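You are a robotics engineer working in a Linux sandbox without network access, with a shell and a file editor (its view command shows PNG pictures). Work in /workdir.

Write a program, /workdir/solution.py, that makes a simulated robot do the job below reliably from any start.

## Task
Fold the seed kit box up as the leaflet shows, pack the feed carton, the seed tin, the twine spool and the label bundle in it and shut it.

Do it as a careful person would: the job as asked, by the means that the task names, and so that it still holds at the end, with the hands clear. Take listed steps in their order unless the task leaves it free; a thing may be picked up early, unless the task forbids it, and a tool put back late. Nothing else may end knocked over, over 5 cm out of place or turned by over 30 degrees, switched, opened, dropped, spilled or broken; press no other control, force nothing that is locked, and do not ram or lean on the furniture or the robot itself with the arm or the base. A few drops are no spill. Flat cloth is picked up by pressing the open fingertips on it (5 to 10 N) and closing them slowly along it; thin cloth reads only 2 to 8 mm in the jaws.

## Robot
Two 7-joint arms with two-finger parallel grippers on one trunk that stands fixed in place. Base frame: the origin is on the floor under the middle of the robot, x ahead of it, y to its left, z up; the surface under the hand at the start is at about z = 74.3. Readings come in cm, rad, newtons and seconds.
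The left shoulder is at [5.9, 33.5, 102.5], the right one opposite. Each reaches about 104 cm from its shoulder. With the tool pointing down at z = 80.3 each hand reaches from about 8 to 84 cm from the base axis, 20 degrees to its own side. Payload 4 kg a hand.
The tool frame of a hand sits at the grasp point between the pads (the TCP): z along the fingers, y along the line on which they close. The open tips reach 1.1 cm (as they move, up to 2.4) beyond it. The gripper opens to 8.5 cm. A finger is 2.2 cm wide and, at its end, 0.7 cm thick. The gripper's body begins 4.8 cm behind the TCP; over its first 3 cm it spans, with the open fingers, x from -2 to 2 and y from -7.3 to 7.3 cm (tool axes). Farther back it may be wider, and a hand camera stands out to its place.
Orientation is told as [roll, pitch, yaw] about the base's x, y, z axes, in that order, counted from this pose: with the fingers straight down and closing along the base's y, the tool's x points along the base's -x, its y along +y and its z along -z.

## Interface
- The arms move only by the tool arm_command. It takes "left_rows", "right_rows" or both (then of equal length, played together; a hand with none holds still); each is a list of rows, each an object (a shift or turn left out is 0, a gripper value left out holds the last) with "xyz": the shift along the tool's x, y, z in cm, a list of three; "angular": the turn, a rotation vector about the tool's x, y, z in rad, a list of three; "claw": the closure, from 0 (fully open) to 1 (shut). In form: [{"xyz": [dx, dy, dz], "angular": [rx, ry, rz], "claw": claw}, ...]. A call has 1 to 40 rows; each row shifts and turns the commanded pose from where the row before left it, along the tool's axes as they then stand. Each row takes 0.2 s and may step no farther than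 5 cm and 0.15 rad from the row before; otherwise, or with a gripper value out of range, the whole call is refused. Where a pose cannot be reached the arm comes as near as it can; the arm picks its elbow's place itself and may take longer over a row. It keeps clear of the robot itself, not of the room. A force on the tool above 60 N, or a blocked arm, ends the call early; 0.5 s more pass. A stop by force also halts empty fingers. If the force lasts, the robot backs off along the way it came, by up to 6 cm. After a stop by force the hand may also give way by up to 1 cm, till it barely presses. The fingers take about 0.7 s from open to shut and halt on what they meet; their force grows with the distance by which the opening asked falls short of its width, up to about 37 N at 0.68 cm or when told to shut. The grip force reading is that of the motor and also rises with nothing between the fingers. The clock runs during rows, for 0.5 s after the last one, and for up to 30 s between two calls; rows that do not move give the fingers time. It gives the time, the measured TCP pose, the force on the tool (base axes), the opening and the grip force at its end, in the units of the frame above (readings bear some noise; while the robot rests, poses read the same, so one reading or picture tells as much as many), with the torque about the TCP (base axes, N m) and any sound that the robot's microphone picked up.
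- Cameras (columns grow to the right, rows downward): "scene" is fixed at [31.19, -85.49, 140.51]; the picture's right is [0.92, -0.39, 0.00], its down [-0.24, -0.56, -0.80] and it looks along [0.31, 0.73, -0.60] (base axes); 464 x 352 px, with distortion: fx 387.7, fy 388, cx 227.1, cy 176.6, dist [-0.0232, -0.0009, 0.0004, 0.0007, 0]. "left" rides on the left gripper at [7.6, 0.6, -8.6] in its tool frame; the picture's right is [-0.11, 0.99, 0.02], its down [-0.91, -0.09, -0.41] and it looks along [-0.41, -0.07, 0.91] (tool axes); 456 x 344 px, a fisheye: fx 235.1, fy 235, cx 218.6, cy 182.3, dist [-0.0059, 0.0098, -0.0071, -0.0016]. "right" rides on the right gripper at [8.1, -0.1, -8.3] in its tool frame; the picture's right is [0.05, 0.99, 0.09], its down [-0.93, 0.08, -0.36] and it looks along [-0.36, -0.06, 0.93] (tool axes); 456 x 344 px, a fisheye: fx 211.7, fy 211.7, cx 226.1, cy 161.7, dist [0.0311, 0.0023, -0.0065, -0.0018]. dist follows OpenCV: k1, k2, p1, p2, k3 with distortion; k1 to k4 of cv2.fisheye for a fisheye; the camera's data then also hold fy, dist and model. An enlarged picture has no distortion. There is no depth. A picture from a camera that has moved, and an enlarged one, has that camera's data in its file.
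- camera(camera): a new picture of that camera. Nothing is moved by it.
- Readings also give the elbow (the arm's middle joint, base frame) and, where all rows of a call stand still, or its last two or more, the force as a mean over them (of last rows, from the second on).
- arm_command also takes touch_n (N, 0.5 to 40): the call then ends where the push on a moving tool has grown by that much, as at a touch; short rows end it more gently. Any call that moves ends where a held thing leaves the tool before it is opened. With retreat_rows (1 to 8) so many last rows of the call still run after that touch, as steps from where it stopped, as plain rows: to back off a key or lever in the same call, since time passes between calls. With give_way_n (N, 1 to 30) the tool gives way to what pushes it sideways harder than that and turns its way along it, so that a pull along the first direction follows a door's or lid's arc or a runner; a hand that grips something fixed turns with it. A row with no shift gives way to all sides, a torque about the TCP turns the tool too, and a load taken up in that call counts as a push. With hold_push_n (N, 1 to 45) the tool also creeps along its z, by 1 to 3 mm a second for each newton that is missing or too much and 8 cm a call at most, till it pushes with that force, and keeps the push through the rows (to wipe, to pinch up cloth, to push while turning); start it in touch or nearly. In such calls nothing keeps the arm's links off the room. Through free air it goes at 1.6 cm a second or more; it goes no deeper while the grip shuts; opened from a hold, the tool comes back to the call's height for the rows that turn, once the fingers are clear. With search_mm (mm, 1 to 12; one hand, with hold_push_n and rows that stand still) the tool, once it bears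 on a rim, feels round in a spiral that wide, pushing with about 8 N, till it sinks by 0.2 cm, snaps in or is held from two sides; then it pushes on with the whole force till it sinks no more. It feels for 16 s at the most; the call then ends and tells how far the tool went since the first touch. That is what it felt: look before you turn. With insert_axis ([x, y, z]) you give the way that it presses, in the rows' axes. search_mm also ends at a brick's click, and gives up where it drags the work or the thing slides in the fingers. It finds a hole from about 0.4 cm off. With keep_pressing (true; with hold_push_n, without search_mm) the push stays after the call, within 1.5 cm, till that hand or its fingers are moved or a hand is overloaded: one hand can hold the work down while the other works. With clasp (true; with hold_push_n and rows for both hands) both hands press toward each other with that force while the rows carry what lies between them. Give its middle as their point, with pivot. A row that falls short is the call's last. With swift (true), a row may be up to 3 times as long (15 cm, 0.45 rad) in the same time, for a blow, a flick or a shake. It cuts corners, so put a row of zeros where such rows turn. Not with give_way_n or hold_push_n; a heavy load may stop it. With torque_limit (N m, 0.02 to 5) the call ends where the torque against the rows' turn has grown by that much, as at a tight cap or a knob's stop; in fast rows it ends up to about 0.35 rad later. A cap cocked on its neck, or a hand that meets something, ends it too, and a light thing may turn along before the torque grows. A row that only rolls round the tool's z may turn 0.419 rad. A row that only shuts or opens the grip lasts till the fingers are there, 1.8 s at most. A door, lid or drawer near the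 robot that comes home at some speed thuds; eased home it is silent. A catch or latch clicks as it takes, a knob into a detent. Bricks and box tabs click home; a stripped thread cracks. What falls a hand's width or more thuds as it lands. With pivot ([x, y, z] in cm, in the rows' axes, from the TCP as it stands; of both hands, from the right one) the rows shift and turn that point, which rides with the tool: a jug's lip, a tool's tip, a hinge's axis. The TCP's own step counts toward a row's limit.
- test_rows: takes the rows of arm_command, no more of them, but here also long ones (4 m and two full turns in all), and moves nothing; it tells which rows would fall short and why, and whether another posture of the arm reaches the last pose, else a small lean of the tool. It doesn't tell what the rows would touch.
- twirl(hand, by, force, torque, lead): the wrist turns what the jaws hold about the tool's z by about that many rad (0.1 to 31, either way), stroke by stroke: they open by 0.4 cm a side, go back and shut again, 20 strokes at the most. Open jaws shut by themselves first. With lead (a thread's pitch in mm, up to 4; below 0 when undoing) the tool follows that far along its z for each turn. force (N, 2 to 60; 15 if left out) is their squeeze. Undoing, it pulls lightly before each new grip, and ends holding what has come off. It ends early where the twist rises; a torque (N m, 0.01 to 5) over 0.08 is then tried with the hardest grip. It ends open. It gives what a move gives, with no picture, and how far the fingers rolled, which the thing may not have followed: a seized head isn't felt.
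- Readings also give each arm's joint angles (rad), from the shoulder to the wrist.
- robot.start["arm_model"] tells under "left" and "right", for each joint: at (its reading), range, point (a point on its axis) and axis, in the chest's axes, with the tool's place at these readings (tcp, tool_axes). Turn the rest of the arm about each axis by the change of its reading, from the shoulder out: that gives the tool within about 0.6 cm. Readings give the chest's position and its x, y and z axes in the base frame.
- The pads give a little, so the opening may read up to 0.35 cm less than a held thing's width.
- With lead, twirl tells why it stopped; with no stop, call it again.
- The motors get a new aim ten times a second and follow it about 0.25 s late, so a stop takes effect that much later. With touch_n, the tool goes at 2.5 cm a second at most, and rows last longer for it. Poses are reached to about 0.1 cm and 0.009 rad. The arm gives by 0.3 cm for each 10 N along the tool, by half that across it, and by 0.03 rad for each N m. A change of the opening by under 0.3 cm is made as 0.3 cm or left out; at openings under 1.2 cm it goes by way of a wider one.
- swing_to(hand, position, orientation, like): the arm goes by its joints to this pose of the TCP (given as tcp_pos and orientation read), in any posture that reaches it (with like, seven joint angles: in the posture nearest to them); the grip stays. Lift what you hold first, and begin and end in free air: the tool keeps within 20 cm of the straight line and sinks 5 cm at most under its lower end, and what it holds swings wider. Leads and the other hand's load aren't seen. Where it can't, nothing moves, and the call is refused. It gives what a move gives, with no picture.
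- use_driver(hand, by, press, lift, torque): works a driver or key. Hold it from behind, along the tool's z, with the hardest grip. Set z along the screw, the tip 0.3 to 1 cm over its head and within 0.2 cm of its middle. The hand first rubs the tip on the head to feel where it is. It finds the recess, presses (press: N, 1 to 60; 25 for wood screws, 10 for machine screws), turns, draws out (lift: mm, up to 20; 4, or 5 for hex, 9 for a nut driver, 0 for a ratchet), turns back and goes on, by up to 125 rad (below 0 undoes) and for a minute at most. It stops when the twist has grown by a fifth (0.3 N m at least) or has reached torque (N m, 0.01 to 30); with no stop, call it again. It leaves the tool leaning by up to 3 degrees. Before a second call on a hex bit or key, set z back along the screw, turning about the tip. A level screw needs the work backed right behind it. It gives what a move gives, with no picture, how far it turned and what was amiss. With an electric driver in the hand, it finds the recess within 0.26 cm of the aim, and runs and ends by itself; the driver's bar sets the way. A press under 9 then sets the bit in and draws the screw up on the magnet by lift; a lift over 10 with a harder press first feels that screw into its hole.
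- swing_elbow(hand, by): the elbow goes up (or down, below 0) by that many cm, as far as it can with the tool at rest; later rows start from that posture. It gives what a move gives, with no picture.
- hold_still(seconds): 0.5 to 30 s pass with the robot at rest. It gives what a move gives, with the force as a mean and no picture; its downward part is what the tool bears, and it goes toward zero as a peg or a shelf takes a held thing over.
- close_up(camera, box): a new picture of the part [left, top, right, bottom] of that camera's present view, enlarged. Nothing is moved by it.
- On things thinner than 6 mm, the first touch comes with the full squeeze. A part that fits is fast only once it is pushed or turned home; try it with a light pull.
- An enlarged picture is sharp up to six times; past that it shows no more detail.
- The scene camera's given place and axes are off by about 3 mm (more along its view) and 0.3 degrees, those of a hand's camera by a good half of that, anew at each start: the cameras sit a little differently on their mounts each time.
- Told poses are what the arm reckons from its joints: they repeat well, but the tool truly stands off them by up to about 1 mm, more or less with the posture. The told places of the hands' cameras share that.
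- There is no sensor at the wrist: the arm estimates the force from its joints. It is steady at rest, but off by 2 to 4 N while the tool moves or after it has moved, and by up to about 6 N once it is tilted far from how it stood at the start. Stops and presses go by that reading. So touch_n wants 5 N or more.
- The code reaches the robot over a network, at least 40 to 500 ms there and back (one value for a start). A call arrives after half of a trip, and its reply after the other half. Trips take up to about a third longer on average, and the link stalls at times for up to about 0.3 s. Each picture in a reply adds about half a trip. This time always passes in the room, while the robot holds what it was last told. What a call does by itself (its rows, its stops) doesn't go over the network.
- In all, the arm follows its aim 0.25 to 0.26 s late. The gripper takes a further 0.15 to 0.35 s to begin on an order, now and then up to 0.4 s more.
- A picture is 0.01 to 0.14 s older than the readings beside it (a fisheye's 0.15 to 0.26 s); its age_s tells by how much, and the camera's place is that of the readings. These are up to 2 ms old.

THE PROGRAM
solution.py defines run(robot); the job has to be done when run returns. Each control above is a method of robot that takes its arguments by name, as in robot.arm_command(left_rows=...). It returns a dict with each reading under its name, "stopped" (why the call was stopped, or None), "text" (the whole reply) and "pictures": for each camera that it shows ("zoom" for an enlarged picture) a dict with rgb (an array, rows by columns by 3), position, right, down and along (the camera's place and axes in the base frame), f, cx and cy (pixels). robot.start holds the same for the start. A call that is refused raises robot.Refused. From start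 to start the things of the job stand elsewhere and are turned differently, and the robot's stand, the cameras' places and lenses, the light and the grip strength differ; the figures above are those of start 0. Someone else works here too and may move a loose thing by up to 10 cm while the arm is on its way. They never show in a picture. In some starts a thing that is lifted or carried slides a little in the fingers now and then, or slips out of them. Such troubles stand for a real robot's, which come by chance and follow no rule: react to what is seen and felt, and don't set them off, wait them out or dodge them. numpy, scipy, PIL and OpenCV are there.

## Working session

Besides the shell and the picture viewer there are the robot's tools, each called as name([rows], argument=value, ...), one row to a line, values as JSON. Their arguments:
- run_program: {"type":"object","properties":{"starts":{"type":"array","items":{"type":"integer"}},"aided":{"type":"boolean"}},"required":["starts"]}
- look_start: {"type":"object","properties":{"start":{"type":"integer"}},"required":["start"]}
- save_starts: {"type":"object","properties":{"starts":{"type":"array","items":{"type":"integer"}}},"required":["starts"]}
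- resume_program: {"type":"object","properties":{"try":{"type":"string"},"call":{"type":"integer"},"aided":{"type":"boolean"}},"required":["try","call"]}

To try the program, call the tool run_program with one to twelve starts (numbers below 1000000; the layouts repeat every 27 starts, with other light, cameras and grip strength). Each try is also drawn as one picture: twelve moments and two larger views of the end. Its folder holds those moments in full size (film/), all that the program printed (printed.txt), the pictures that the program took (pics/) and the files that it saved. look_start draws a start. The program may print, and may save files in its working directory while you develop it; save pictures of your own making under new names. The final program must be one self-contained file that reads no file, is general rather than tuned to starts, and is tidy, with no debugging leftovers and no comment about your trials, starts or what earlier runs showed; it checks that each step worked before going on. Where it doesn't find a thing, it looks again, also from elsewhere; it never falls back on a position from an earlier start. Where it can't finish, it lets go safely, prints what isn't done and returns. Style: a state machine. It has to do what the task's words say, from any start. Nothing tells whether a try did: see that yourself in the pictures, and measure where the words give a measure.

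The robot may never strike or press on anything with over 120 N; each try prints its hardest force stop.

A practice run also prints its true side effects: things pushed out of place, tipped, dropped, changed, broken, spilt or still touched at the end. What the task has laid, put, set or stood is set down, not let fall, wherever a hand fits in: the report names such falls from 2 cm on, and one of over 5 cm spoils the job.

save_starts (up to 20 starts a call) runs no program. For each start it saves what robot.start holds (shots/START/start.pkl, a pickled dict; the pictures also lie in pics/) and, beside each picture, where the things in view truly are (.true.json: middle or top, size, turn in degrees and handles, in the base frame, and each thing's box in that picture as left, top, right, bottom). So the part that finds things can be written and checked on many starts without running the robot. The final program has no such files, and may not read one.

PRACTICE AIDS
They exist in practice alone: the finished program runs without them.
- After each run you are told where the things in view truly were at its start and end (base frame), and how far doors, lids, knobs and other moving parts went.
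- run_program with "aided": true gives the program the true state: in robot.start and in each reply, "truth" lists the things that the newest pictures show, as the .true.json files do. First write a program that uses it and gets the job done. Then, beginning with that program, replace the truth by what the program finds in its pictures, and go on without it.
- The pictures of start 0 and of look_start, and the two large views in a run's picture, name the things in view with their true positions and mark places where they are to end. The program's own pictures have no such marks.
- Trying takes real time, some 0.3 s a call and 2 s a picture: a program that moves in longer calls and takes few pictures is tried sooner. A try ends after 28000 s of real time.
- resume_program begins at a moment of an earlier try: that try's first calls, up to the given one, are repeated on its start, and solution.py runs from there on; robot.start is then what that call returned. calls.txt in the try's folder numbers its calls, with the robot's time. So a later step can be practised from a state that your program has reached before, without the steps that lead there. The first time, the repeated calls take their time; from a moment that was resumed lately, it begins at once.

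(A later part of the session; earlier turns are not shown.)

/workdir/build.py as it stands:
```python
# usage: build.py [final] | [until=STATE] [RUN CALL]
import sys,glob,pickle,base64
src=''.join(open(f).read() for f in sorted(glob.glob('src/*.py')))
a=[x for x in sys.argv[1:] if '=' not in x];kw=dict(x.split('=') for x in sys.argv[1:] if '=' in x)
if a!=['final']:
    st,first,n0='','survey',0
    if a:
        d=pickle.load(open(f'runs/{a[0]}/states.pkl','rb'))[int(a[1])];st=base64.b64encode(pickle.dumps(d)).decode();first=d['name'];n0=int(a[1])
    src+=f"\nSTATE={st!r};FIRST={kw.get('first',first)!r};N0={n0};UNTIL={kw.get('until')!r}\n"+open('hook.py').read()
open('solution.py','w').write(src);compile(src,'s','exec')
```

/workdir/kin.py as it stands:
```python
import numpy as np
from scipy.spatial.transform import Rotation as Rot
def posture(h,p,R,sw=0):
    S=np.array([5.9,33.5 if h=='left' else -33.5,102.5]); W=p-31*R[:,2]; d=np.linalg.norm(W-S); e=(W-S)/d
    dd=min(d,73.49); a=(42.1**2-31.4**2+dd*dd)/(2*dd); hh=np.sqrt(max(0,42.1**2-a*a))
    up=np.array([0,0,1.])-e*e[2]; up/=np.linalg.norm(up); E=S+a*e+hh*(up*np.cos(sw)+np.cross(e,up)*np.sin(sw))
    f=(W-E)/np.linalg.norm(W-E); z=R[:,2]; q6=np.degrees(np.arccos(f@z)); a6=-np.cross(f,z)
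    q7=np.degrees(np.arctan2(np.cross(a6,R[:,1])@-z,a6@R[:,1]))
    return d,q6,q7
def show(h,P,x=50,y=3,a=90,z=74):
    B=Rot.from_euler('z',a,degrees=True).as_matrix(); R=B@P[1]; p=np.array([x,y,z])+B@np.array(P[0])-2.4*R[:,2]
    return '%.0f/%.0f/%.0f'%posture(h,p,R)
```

```bash
cd /workdir && wc -l src/*.py hook.py build.py dry.py
```

```text
  135 src/a_model.py
  230 src/b_vision.py
   66 src/c_items.py
  137 src/d_arms.py
   99 src/e_poses.py
  243 src/f_job.py
  372 src/g_states.py
   74 hook.py
   10 build.py
   48 dry.py
 1414 total
```

```bash
cd /workdir && cat src/a_model.py src/b_vision.py
```

```text
"""Folds the seed kit box as its leaflet shows, packs it and shuts it.

Lengths are in cm and angles in degrees.  The box frame has its origin on the table under the
middle of the base: u points to the roll-over front wall, v to the robot's side and z up.
"""
import re
from collections import Counter, namedtuple
from contextlib import suppress
from enum import Enum

import cv2
import numpy as np
from scipy import ndimage
from scipy.optimize import least_squares
from scipy.spatial.transform import Rotation

U, V, Z = np.eye(3)
HANDS = ("left", "right")


def sin(angle):
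    return np.sin(np.radians(angle))


def cos(angle):
    return np.cos(np.radians(angle))


def wrap(angle):
    return (angle + 180) % 360 - 180


def bearing(vector):
    return np.degrees(np.arctan2(vector[1], vector[0]))


def spin(axis, angle):
    return Rotation.from_rotvec(np.radians(angle) * axis).as_matrix()


def ray(angle):
    """The direction that rises from +u by this angle."""
    return cos(angle) * U + sin(angle) * Z


class Setback(Exception):
    """A step did not work out."""


class Slip(Setback):
    """A thing has left the fingers."""


# ---------------------------------------------------------------------------- the box

HALF = 0.135                          # half the card's thickness
BASE_U, BASE_V = 8.16, 9.65           # the creases round the base
EAR_U, WING_V = 7.83, 9.21            # the creases of the ears and of the wings
WALL, WALL_TOP, LID = 5.3, 0.69, 15.28
RIM = WALL + 2 * HALF


def band(u0, u1, v0, v1):
    return [(u0, -v0), (u1, -v1), (u1, v1), (u0, v0)]


def die_line():
    """For each panel: its parent, the way it points when flat, its crease and its outline."""
    panels = {
        "base": (None, U, 0, band(-BASE_U, BASE_U, BASE_V, BASE_V)),
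        "front": ("base", U, BASE_U, band(BASE_U, 13.46, 9.7, 9.7)),
        "top": ("front", U, 13.46, band(13.46, 14.15, 9.4, 9.4)),
        "inner": ("top", U, 14.15, band(14.15, 19.2, 9.35, 9.05)),
        "back": ("base", -U, BASE_U, band(-BASE_U, -13.47, 9.7, 9.7)),
        "lid": ("back", -U, 13.47, band(-13.47, -28.75, WING_V, WING_V)),
        "flap": ("lid", -U, 28.75, band(-28.75, -33.2, 8.75, 7.55)),
    }
    side = np.array([(-EAR_U, BASE_V), (EAR_U, BASE_V), (EAR_U, 14.97), (-EAR_U, 14.97)])
    ear = np.array([(EAR_U, 9.95), (13.75, 9.95), (13.75, 13.8), (11.8, 14.8), (EAR_U, 14.8)])
    wing = np.array([(14.1, WING_V), (14.25, 10), (14.9, 11), (16.1, 12.1), (17.5, 12.95),
                     (19, 13.7), (26.3, 13.7), (28.05, WING_V)])
    for s in (-1, 1):
        panels["side", s] = ("base", s * V, BASE_V, side * (1, s))
        panels["front ear", s] = (("side", s), U, EAR_U, ear * (1, s))
        panels["back ear", s] = (("side", s), -U, EAR_U, ear * (-1, s))
        panels["wing", s] = ("lid", s * V, WING_V, wing * (-1, s))
    return panels


PANELS = die_line()


class Box:
    """Where the box is and how far its creases are folded."""

    def __init__(self, origin, heading, folds):
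        self.origin, self.heading, self.folds = np.array(origin, float), heading, folds
        self.mirror = 1 if sin(heading) > 0 else -1
        self.axes = spin(Z, heading) * (1, self.mirror, 1)

    def moved(self, x, y, heading):
        return Box((x, y, self.origin[2]), heading, self.folds)

    def to_base(self, points):
        return self.origin + np.asarray(points, float) @ self.axes.T

    def from_base(self, points):
        return (points - self.origin) @ self.axes

    def place(self, pose):
        """A pose of the box frame in the base frame."""
        return pose._replace(tip=None if pose.tip is None else self.to_base(pose.tip),
                             axes=None if pose.axes is None else self.axes @ pose.axes * (1, self.mirror, 1))

    def folded(self, changes):
        return Box(self.origin, self.heading, {**self.folds, **changes})

    def gap_to(self, other):
        """The farthest that a corner of the base lies from its place in the other box."""
        corners = np.pad(PANELS["base"][3], ((0, 0), (0, 1)))
        return np.linalg.norm(self.to_base(corners) - other.to_base(corners), axis=1).max()

    def slabs(self):
        """The corners of both faces of each panel, in the box frame."""
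        frames, slabs = {None: (np.eye(3), np.zeros(3))}, {}
        for name, (parent, way, crease, outline) in PANELS.items():
            turn = spin(np.cross(way, Z), self.folds.get(name, 0))
            pivot = crease * way + HALF * Z
            axes, shift = frames[parent]
            axes, shift = frames[name] = axes @ turn, shift + axes @ (pivot - turn @ pivot)
            faces = np.array([[(u, v, z) for u, v in outline] for z in (0, 2 * HALF)])
            slabs[name] = faces @ axes.T + shift
        return slabs


# ---------------------------------------------------------------------------- seeing

class Grid:
    """A level raster in the base frame; rows run along x and columns along y."""

    def __init__(self, middle, reach, cell):
        self.z, self.cell = middle[2], cell
        self.low = np.asarray(middle[:2]) - reach
        ticks = [self.low[i] + np.arange(0, 2 * reach[i] + cell / 2, cell) for i in (0, 1)]
        x, y = np.meshgrid(*ticks, indexing="ij")
        self.points = np.dstack([x, y, np.full_like(x, self.z)])

    def fill(self, shapes):
        """The cells inside the convex hull of any of these sets of points."""
        mask = np.zeros(self.points.shape[:2], np.uint8)
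        for points in shapes:
            cells = (points[..., :2].reshape(-1, 2) - self.low) / self.cell
            hull = cv2.convexHull(np.round(cells[:, ::-1] * 16).astype(np.int32))
            cv2.fillConvexPoly(mask, hull, 1, shift=4)
        return mask > 0

    def distance(self, mask):
        """How far each cell is from the mask."""
        free = (~mask).astype(np.uint8)
        return cv2.distanceTransform(free, cv2.DIST_L2, 5) * self.cell

    def read(self, image, points):
        cells = np.moveaxis((points[..., :2] - self.low) / self.cell, -1, 0)
        return ndimage.map_coordinates(image, cells, order=0, mode="nearest")


def table_grid(z, cell):
    return Grid((58, 0, z), (42, 72), cell)


class View:
    """A picture from a hand's fisheye camera, with the hand's own fingers left out."""

    def __init__(self, hand, picture, pose, mount, tones):
        self.hand, self.picture, self.pose, self.tones = hand, picture, pose, tones
        self.remount(mount)
        red, green, blue = np.moveaxis(np.log(picture["rgb"].astype(np.float32) + 6), -1, 0)
        self.colours = np.dstack([red - blue, green - (red + blue) / 2, green])
        hidden = np.zeros(red.shape, np.uint8)
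        pad = pose.gap / 2
        parts = [(1.3, (pad - 0.2, pad + 1.5), (-4.9, 0.2)), (2.1, (pad - 0.2, pad + 4), (-6.4, -3.9)),
                 (2.3, (0, 7.6), (-9.4, -6.4))]
        for side in (-1, 1):
            for half, ys, zs in parts:
                corners = np.array([(x, side * y, z) for x in (-half, half) for y in ys for z in zs])
                pixels = self.project(pose.tip + corners @ pose.axes.T)[0]
                cv2.fillConvexPoly(hidden, cv2.convexHull(pixels.astype(np.int32)), 1)
        self.colours[hidden > 0] = np.nan

    def remount(self, mount):
        """Corrects the camera's told place by a shift and a turn in the tool's axes."""
        turn = Rotation.from_rotvec(self.pose.axes @ mount[3:], degrees=True)
        self.eye = self.picture["position"] + self.pose.axes @ mount[:3]
        self.frame = turn.apply([self.picture[key] for key in ("right", "down", "along")])

    def project(self, points):
        """Pixels of points in the base frame, and their angles off the optical axis in rad."""
        cam = self.picture
        x, y, z = ((points - self.eye) @ axis for axis in self.frame)
        radius = np.hypot(x, y) + 1e-9
        angle = np.arctan2(radius, z)
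        scale = angle * np.polyval([*cam["dist"][::-1], 1], angle ** 2) / radius
        return np.stack([cam["f"] * x * scale + cam["cx"], cam["fy"] * y * scale + cam["cy"]], -1) - 0.5, angle

    def raw(self, points):
        """Warmth, greenness and brightness at an array of points; nan where they are unseen."""
        pixels, angle = self.project(points)
        pixels[angle > 0.98] = -9
        return cv2.remap(self.colours, pixels.astype(np.float32), None, cv2.INTER_LINEAR,
                         borderValue=(np.nan,) * 3)

    def sample(self, points):
        """As raw, but warmth runs from 0 on the table to 1 on the card, and neither is green."""
        table, card = self.tones
        warm, green, light = np.moveaxis(self.raw(points) - table, -1, 0)
        warm = warm / (card[0] - table[0])
        return warm, green - np.clip(warm, 0, 1) * (card[1] - table[1]), light

    def cast(self, points, z):
        """Where the lines of sight through these points meet the level z."""
        drop = np.maximum(self.eye[2] - points[..., 2:], 1)
        return self.eye + (points - self.eye) * (self.eye[2] - z) / drop

    def silhouette(self, box, grid):
        return grid.fill(self.cast(box.to_base(slab), grid.z) for slab in box.slabs().values())


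def learn_tones(views, z):
    """The colours of the table and of the card, the two commonest ones, as one camera sees them."""
    points = Grid((54, 0, z), (20, 40), 0.5).points
    colours = np.concatenate([view.raw(points).reshape(-1, 3) for view in views])
    colours = colours[np.isfinite(colours[:, 0])]
    cold, warm = np.percentile(colours[:, 0], [8, 92])
    third = (warm - cold) / 3
    return (np.median(colours[colours[:, 0] < cold + third], axis=0),
            np.median(colours[colours[:, 0] > warm - third], axis=0))


def card_evidence(view, grid):
    """1 where the view shows card, -1 where it shows something else and 0 where it shows nothing."""
    return np.nan_to_num(np.clip(4 * (view.sample(grid.points)[0] - 0.7), -1, 1))


def likeliest(views, boxes):
    """The one of these boxes whose outline holds the most card and the least else."""
    grid = Grid(boxes[0].origin, (45, 45), 0.2)
    cards = [card_evidence(view, grid) for view in views]
    return max(boxes, key=lambda box: sum(card[view.silhouette(box, grid)].sum()
                                          for view, card in zip(views, cards)))


def search_box(views, guess, headings, reach):
    """The rough place within reach of the guess where the box's outline suits the pictures best."""
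    inner = Grid(guess.origin, (39, 39), 0.5)
    outer = Grid(guess.origin, (39 + reach, 39 + reach), 0.5)
    cards = [card_evidence(view, outer) for view in views]
    best, found = -np.inf, guess
    for heading in headings:
        box = guess.moved(*guess.origin[:2], heading)
        score = 0
        for view, card in zip(views, cards):
            mask = view.silhouette(box, inner)
            pattern = 2.0 * mask - (inner.distance(mask) < 3)
            score = score + cv2.matchTemplate(np.float32(card), np.float32(pattern), cv2.TM_CCORR)
        if score.max() > best:
            shift = np.array(np.unravel_index(score.argmax(), score.shape)) * outer.cell - reach
            best, found = score.max(), box.moved(*(box.origin[:2] + shift), heading)
    return found


def outline_points(view, box, skip):
    """Points of the box that lie on its outline in this view, and the outward normals there."""
    grid = Grid(box.origin, (50, 50), 0.25)
    clear = grid.distance(view.silhouette(box, grid))
    points, normals = [np.zeros((0, 3))], [np.zeros((0, 3))]
    for name, slab in box.slabs().items():
        if name in skip:
            continue
        seen = view.cast(box.to_base(slab), grid.z)
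        for i in range(slab.shape[1]):
            along = seen[1, i] - seen[1, i - 1]
            count = int(np.linalg.norm(along) / 0.7)
            if count == 0:
                continue
            share = (np.arange(count)[:, None] + 0.5) / count
            for normal in np.outer((-1, 1), np.cross(along, Z)) / np.linalg.norm(along):
                face = slab[np.argmax(seen[:, i] @ normal)]
                edge = face[i - 1] + share * (face[i] - face[i - 1])
                free = grid.read(clear, view.cast(box.to_base(edge), grid.z) + 1.2 * normal) > 0.9
                points.append(edge[free])
                normals.append(np.tile(normal, (free.sum(), 1)))
    return np.concatenate(points), np.concatenate(normals)


def match_outline(view, box, skip, span):
    """Outline points, their normals, where the picture shows them, and how many were in view."""
    points, normals = outline_points(view, box, skip)
    offsets = np.arange(-span - 0.3, span + 0.31, 0.05)
    lines = view.cast(box.to_base(points), box.origin[2])[:, None] + offsets[:, None] * normals[:, None]
    warm = view.sample(lines)[0]
    visible = np.isfinite(warm).all(axis=1)
    warm = np.clip(np.nan_to_num(warm), 0, 1.1)
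    fall = -ndimage.gaussian_filter1d(warm, 3, axis=1, order=1)
    rows, at = np.arange(len(points)), fall[:, 6:-6].argmax(axis=1) + 6
    inside, outside = warm[rows, at - 6], warm[rows, at + 6]
    good = visible & (inside > 0.65) & (inside - outside > 0.25)
    return points[good], normals[good], lines[rows, at][good], visible.sum()


def fit_box(views, box, skip=(), free_height=False):
    """Fits the outline to the pictures; gives the box and the share of the outline that agrees."""
    def placed(x):
        return Box((x[0], x[1], x[3] if free_height else box.origin[2]), x[2], box.folds)

    def misses(x):
        trial = placed(x)
        return np.concatenate([
            ((view.cast(trial.to_base(points), box.origin[2]) - seen) * normals).sum(axis=1)
            for view, (points, normals, seen, _) in zip(views, matches)])

    for span in (1.5, 1.0, 0.6, 0.6):
        matches = [match_outline(view, box, skip, span) for view in views]
        if sum(len(match[0]) for match in matches) < 20:
            return box, 0.0
        fit = least_squares(misses, [*box.origin[:2], box.heading, box.origin[2]],
                            loss="cauchy", f_scale=span / 4)
        box = placed(fit.x)
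    return box, (np.abs(fit.fun) < 0.35).sum() / sum(match[3] for match in matches)


def find_table_edge(views, box):
    """The table's near edge as the line x = edge[0] * y + edge[1]."""
    grid = Grid((38, 0, box.origin[2]), (20, 50), 0.2)
    steps = 0
    for view in views:
        warm = np.clip(view.sample(grid.points)[0], -0.1, 0.6)
        warm[grid.distance(view.silhouette(box, grid)) < 1] = np.nan
        for width in (1.5, 6):
            steps = steps - width * np.nan_to_num(ndimage.gaussian_filter1d(warm, width, 0, 1, truncate=2))
    ys, xs = grid.points[0, :, 1], np.arange(22, 54, 0.1)
    slopes = np.arange(-0.2, 0.2, 0.004)
    scores = [grid.read(steps, np.dstack(np.broadcast_arrays(xs[:, None] + slope * ys, ys))).sum(axis=1)
              for slope in slopes]
    i, j = np.unravel_index(np.argmax(scores), np.shape(scores))
    return np.array([slopes[i], xs[j]])



def calibrate(views, box):
    """How each camera sits off its told place, such that all views agree on the flat blank."""
    def misses(x):
        trial = box.moved(*x[:3])
        gaps = [x[3:] / 0.2 * 0.25]
        for view, (points, normals, seen, _), (eye, frame) in zip(views, matches, told):
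            view.remount(x[3:].reshape(2, 6)[HANDS.index(view.hand)])
            seen = view.cast(view.eye + (seen - eye) @ frame.T @ view.frame, box.origin[2])
            gaps.append(((view.cast(trial.to_base(points), box.origin[2]) - seen) * normals).sum(axis=1))
        return np.concatenate(gaps)

    matches = [match_outline(view, fit_box([view], box)[0], (), 0.6) for view in views]
    told = [(view.eye, view.frame) for view in views]
    x = least_squares(misses, [*box.origin[:2], box.heading, *np.zeros(12)], loss="cauchy", f_scale=0.2).x
    misses(x)
    return dict(zip(HANDS, x[3:].reshape(2, 6)))
```

```bash
cd /workdir && cat src/c_items.py src/d_arms.py src/e_poses.py
```

```text
# ---------------------------------------------------------------------------- the things to pack

# A thing's usual size, the room it needs round its middle, its place in the box and the jaws' line there.
Kind = namedtuple("Kind", "length width height radius place jaws")
KINDS = {
    "feed carton": Kind(7.5, 4.7, 2.0, 4.7, (2.0, -0.25), V),
    "seed tin": Kind(5.4, 5.4, 1.9, 2.9, (0.0, 5.7), U),
    "twine spool": Kind(4.65, 4.65, 2.05, 2.5, (0.0, -5.8), U),
    "label bundle": Kind(10.1, 1.85, 1.7, 5.5, (-5.3, 0.0), U),
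}
# Against card only the green part of these things stands out: its share of their length and width.
GREEN_PARTS = {"twine spool": (0.22, 0.22), "label bundle": (0.38, 1)}
Sighting = namedtuple("Sighting", "misfit middle across width")


def tones_on(view, grid):
    return [cv2.GaussianBlur(tone, (0, 0), max(0.1 / grid.cell, 0.6)) for tone in view.sample(grid.points)]


def like_table(warm, green, light):
    return (np.abs(warm) < 0.33) & (np.abs(green) < 0.1) & (np.abs(light + 0.1) < 0.45)


def sightings(name, view, box, grid):
    """Each patch of a thing's colour on a grid at the level of its top, and how ill it suits."""
    kind = KINDS[name]
    warm, green, light = tones_on(view, grid)
    on_card = grid.distance(view.silhouette(box, grid)) < 0.5
    leafy = (green > 0.09) & ((warm < 0.7) | (name == "twine spool"))
    mask = {"feed carton": (warm > 0.6) & (green > np.where(on_card, 0.06, 0.03)),
            "seed tin": green < -0.14,
            "twine spool": np.where(on_card, leafy, (warm > 0.65) & (green < 0.2) & (light > -0.45)),
            "label bundle": leafy | (warm > 0.45) & ~on_card}[name]
    disc = cv2.getStructuringElement(cv2.MORPH_ELLIPSE, (int(0.5 / grid.cell) | 1,) * 2)
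    mask = cv2.morphologyEx(np.uint8(ndimage.binary_closing(mask, iterations=2)), cv2.MORPH_OPEN, disc)
    labels = ndimage.label(ndimage.binary_fill_holes(mask))[0]
    ground = np.where(on_card, np.abs(green) < 0.1, like_table(warm, green, light))
    for label, count in enumerate(np.bincount(labels.ravel())):
        if label == 0 or not 0.3 < count * grid.cell ** 2 < 70:
            continue
        patch = labels == label
        points = grid.points[patch]
        spreads, ways = np.linalg.eigh(np.cov(points[:, :2].T))
        size = np.sqrt(spreads[::-1] * (16 if kind.length == kind.width else 12))
        in_card = on_card[patch].mean() > 0.8
        length, width = size / (GREEN_PARTS.get(name, 1) if in_card else 1)
        misfit = np.hypot(np.log(length / kind.length), (width - kind.width) / 5)
        if misfit < 0.5:
            away = grid.distance(patch)
            misfit += (0.5 if in_card else 1) * (1 - ground[(away > 0.6) & (away < 1.8)].mean())
            misfit += name == "label bundle" and leafy[patch].mean() < 0.1
            yield Sighting(misfit, points.mean(axis=0), bearing(ways[:, 0]), width)


def find_item(name, views, box, grid):
    """The best sighting of a thing in these views, or None."""
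    found = [seen for view in views for seen in sightings(name, view, box, grid) if seen.misfit < 0.45]
    return min(found, key=lambda seen: seen.misfit, default=None)


def bare_table(views, grid):
    """The cells that some view shows to be bare table."""
    bare = np.any([like_table(*tones_on(view, grid)) for view in views], axis=0)
    return ndimage.binary_closing(ndimage.binary_opening(bare, iterations=2), iterations=3)


# ---------------------------------------------------------------------------- moving

TIP, WIDE = 2.4, 8.5                  # how far the shut fingers reach beyond the TCP; full opening
FOREHAND, REACH = 33.4, 72.0          # from the fingertips to the wrist; from there to the shoulder
DOWN = np.diag([-1.0, 1.0, -1.0])
SIDES = {"left": 1, "right": -1}


class Pose(namedtuple("Pose", "tip axes gap", defaults=(None, None, None))):
    """Where the shut fingertips would be, the tool's axes and the opening; None leaves one as it is."""

    def opened(self, gap):
        return self._replace(gap=gap)

    def shifted(self, by):
        return self._replace(tip=np.add(self.tip, by))

    def backed(self, by):
        return self.shifted(-by * self.axes[:, 2])

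    def turned(self, axis, angle, pivot):
        turn = spin(axis, angle)
        return Pose(pivot + turn @ np.subtract(self.tip, pivot), turn @ self.axes, self.gap)


def tool(yaw, lean_u=0, lean_v=0):
    """Fingers down, the camera toward +v at yaw 0, the wrist leaning toward +u and toward +v."""
    return spin(U, -lean_v) @ spin(V, lean_u) @ spin(Z, yaw - 90) @ DOWN


def upright(camera):
    """Fingers down in the base frame, with the camera at this bearing from them."""
    return spin(Z, camera + 180) @ DOWN


def corner_drop(axes):
    """How far the lowest corner of the shut fingertips lies below their middle."""
    return 1.05 * abs(axes[2, 0]) + 0.4 * abs(axes[2, 1])


def shortening(gap):
    """How far the fingertips draw back as they open."""
    return 5.69 - np.sqrt(5.715 ** 2 - (gap / 2 - 0.49) ** 2)


def row_between(old, new):
    row = {"xyz": ((new.backed(TIP).tip - old.backed(TIP).tip) @ old.axes).tolist(),
           "angular": Rotation.from_matrix(old.axes.T @ new.axes).as_rotvec().tolist()}
    return row if new.gap is None else {**row, "claw": float(np.clip(1 - new.gap / WIDE, 0, 1))}


class Arms:
    """Takes the hands through poses in the base frame."""

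    def __init__(self, robot):
        self.robot, self.reply, self.clicks = robot, robot.start, 0
        chest = np.array(robot.start["chest position"])
        self.shoulders = {hand: chest + (5.9, 33.5 * side, 0) for hand, side in SIDES.items()}
        self.aims = {hand: self.measured(hand) for hand in HANDS}

    def measured(self, hand):
        axes = Rotation.from_euler("xyz", self.reply[hand + "_orientation"]).as_matrix() @ DOWN
        return Pose(self.reply[hand + "_tcp_pos"] + TIP * axes[:, 2], axes, self.reply[hand + "_grip_width"])

    def within_reach(self, hand, pose):
        """The pose, leant toward the shoulder as far as the arm's length calls for."""
        axis = np.cross(Z, self.shoulders[hand] - pose.tip)
        for lean in range(40):
            leant = pose.turned(axis / np.linalg.norm(axis), lean, pose.tip)
            if np.linalg.norm(leant.backed(FOREHAND).tip - self.shoulders[hand]) < REACH:
                break
        return leant

    def plan(self, paths, step, turn):
        """Cuts the hands' paths side by side into steps of at most this shift and turn."""
        steps = {hand: [self.aims[hand]] for hand in paths}
        for leg in range(max(map(len, paths.values()))):
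            legs, count = {}, 1
            for hand, path in paths.items():
                start, goal = steps[hand][-1], path[leg] if leg < len(path) else Pose()
                shift = np.zeros(3) if goal.tip is None else goal.tip - start.tip
                change = np.eye(3) if goal.axes is None else start.axes.T @ goal.axes
                twist = Rotation.from_matrix(change).as_rotvec(degrees=True)
                legs[hand] = start, shift, twist, goal.gap
                count = max(count, np.linalg.norm(shift) / step, np.linalg.norm(twist) / turn)
            for hand, (start, shift, twist, gap) in legs.items():
                for share in np.linspace(0, 1, int(np.ceil(count)) + 1)[1:]:
                    change = Rotation.from_rotvec(share * twist, degrees=True).as_matrix()
                    steps[hand].append(Pose(start.tip + share * shift, start.axes @ change, gap))
        return steps

    def move(self, paths, step=3.0, turn=7.5, rest=0, touch=None, loaded=False):
        """Runs the paths and rests some rows; gives False where the touch asked for ended them."""
        steps = {hand: poses + [poses[-1].opened(None)] * rest for hand, poses in self.plan(paths, step, turn).items()}
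        options = {"touch_n": touch} if touch else {}
        for first in range(0, max(map(len, steps.values())) - 1, 40):
            rows = {hand + "_rows": list(map(row_between, poses[first:], poses[first + 1:first + 41]))
                    for hand, poses in steps.items()}
            self.reply = self.robot.arm_command(**rows, **options)
            text, stopped = self.reply["text"], self.reply["stopped"]
            self.clicks += sum(line.count("click") for line in text.splitlines() if line.startswith("heard"))
            short = "out of reach" in text or "short by" in text
            if not short and not stopped:
                continue
            before, self.aims = self.aims, {hand: self.measured(hand) for hand in HANDS}
            if short:
                raise Setback("an arm fell short")
            if "left the tool" not in stopped:
                if touch:
                    return False
                raise Setback(stopped)
            if loaded:
                raise Slip("the thing has slipped out of the fingers")
            # Card that has merely lost touch with a pad is no reason to stop.
            row = first + int(re.search(r"\d+|$", stopped).group() or 1)
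            remainder = {hand: steps[hand][row:] if hand in steps else [before[hand].opened(None)] for hand in HANDS}
            return self.move(remainder, step, turn, touch=touch)
        self.aims = {**self.aims, **{hand: poses[-1].opened(None) for hand, poses in steps.items()}}
        return True

    def wait(self, seconds):
        self.reply = self.robot.hold_still(seconds=seconds)

    def unflip(self, hand):
        """Swings an arm whose wrist has gone over backward into its usual posture."""
        if self.reply[hand + "_joint angles"][5] > 0:
            return
        self.move({hand: [Pose(np.array([*self.aims[hand].tip[:2], 98]))]})
        self.reply = self.robot.swing_to(hand=hand, position=[40, 26 * SIDES[hand], 104], orientation=[0, 0, np.pi],
                                         like=[0.2, 0.2, 0, 1.7, 0, 1.2, 0])
        self.aims = {hand: self.measured(hand) for hand in HANDS}

    def raise_elbows(self):
        for hand in HANDS:
            self.reply = self.robot.swing_elbow(hand=hand, by=40)


# ---------------------------------------------------------------------------- poses in the box frame

FAR, NEAR = -1, 1
ON_FRONT_WALL = Pose((7.82, 0, 2.6), tool(180))
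REAR_CREASE, FRONT_CREASE = -BASE_U * U, (BASE_U + HALF) * U


def resting(u, v, z, axes):
    """Shut fingertips with their lowest corner at the level z."""
    return Pose((u, v, z + corner_drop(axes)), axes, 0)


def by_edge(point, axes, way):
    """Shut fingertips with their narrow edge that faces this way at the point."""
    return Pose(point - 1.05 * axes[:, 0] * np.sign(axes[:, 0] @ way), axes, 0)


def by_finger(point, axes, gap, way):
    """Open jaws with the tip of the finger that lies this way at the point."""
    return Pose(point - gap / 2 * axes[:, 1] * np.sign(axes[:, 1] @ way), axes, gap).backed(-shortening(gap))


def facing(wrist, jaws, camera):
    """The tool's axes from the way to the wrist, the jaws' line and roughly the camera's side."""
    x = np.cross(wrist, jaws)
    x *= np.sign(x @ camera) / np.linalg.norm(x)
    return np.column_stack([x, np.cross(x, wrist), -wrist])


def biting(edge, axes, gap):
    """Slanted jaws astride a raised edge, which lies nearer to the lower finger."""
    lower = -axes[:, 1] * np.sign(axes[2, 1])
    inward = np.cross(lower, U) * np.sign(lower[1])
    return Pose(edge + 1.7 * inward - 1.1 * lower, axes, gap)


def on_side(side, angle, u, lean, yaw, grip, lift=0.4):
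    """Pinching a side wall that stands at this angle, grip cm from its crease."""
    return Pose((u, side * (BASE_V + grip * cos(angle)), lift + grip * sin(angle)),
                tool(yaw, lean, side * (90 - angle)))


def on_ear(end, side, angle, grip):
    """Pinching an ear of a side that leans out a little; end is 1 at the front and -1 at the back."""
    crease = np.array([end * EAR_U, side * BASE_V, 0.2])
    pose = Pose(crease + (end * grip, 0, 2.7), tool(180 + 90 * end * side))
    return pose.turned(Z, -end * side * angle, crease).turned(U, -6 * side, crease)


def inner_wall_point(front, top, inner, along):
    """A point on the outer face of the inner wall while the three front creases have these angles."""
    total = front + top + inner
    return (BASE_U * U + HALF * Z + WALL * ray(front) + WALL_TOP * ray(front + top)
            + along * ray(total) + HALF * ray(total - 90))


def rolling_path():
    """How a fingertip raises the front wall and rolls the inner wall over the ears."""
    path = [by_edge((u, 0, z), tool(270, 28), -U) for u, z in ((16.2, 4.6), (14.2, 6.7), (12.4, 8), (10.3, 8.9))]
    for *folds, along in ((86, 6, 6, 3.4), (91, 16, 12, 4.0), (91, 30, 12, 4.5)):
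        outward = ray(sum(folds) - 90)
        path.append(Pose(inner_wall_point(*folds, along) + 1.05 * abs(sin(sum(folds) - 140)) * outward,
                         tool(270, 40)))
    for folds in ((91, 48, 12), (86, 55, 12), (86, 70, 12), (86, 80, 16), (88, 82, 30), (89, 84, 45), (90, 84, 62)):
        pose = by_edge(inner_wall_point(*folds, 3.7), tool(270, np.interp(sum(folds), (150, 240), (40, 5))), U)
        path.append(pose.turned(U, np.interp(sum(folds), (150, 220), (0, 15)), pose.tip))
    return [pose.shifted(-3 * V) for pose in path]


def lid_point(back, lid, along):
    return REAR_CREASE + HALF * Z + WALL * ray(180 - back) + along * ray(180 - back - lid)


def on_lid(back, lid, along, lean, clear=0):
    """Shut fingertips against the outside of the lid, or this far clear of it."""
    axes, outward = tool(90, -lean), ray(270 - back - lid)
    return Pose(lid_point(back, lid, along) + (HALF + clear + 1.05 * abs(outward @ axes[:, 0])) * outward, axes, 0)


def on_wing(side, angle, back):
    """Pinching a wing from the lid's free end."""
    along, out = ray(180 - back), side * cos(angle) * V + sin(angle) * ray(90 - back)
    return Pose(lid_point(back, 0, 11.8) + side * WING_V * V + 3.4 * out,
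                facing(cos(60) * out + sin(60) * along, np.cross(along, out), -side * out))


def on_flap(angle, back):
    """Pinching the flap of the open lid."""
    out = ray(180 - back - angle)
    return Pose(lid_point(back, 0, LID) + 2 * V + 2.4 * out,
                facing(cos(35) * out + sin(35) * V, np.cross(V, out), -V))


def astride_flap(lid, flap, clear=0):
    """Half-open jaws over the lid's front corner, one fingertip against the flap."""
    point = lid_point(89, lid, LID) + 2.7 * ray(91 - lid - flap) + (HALF + clear) * ray(181 - lid - flap)
    return by_finger(point, tool(180, 25), 4.8, U)
```

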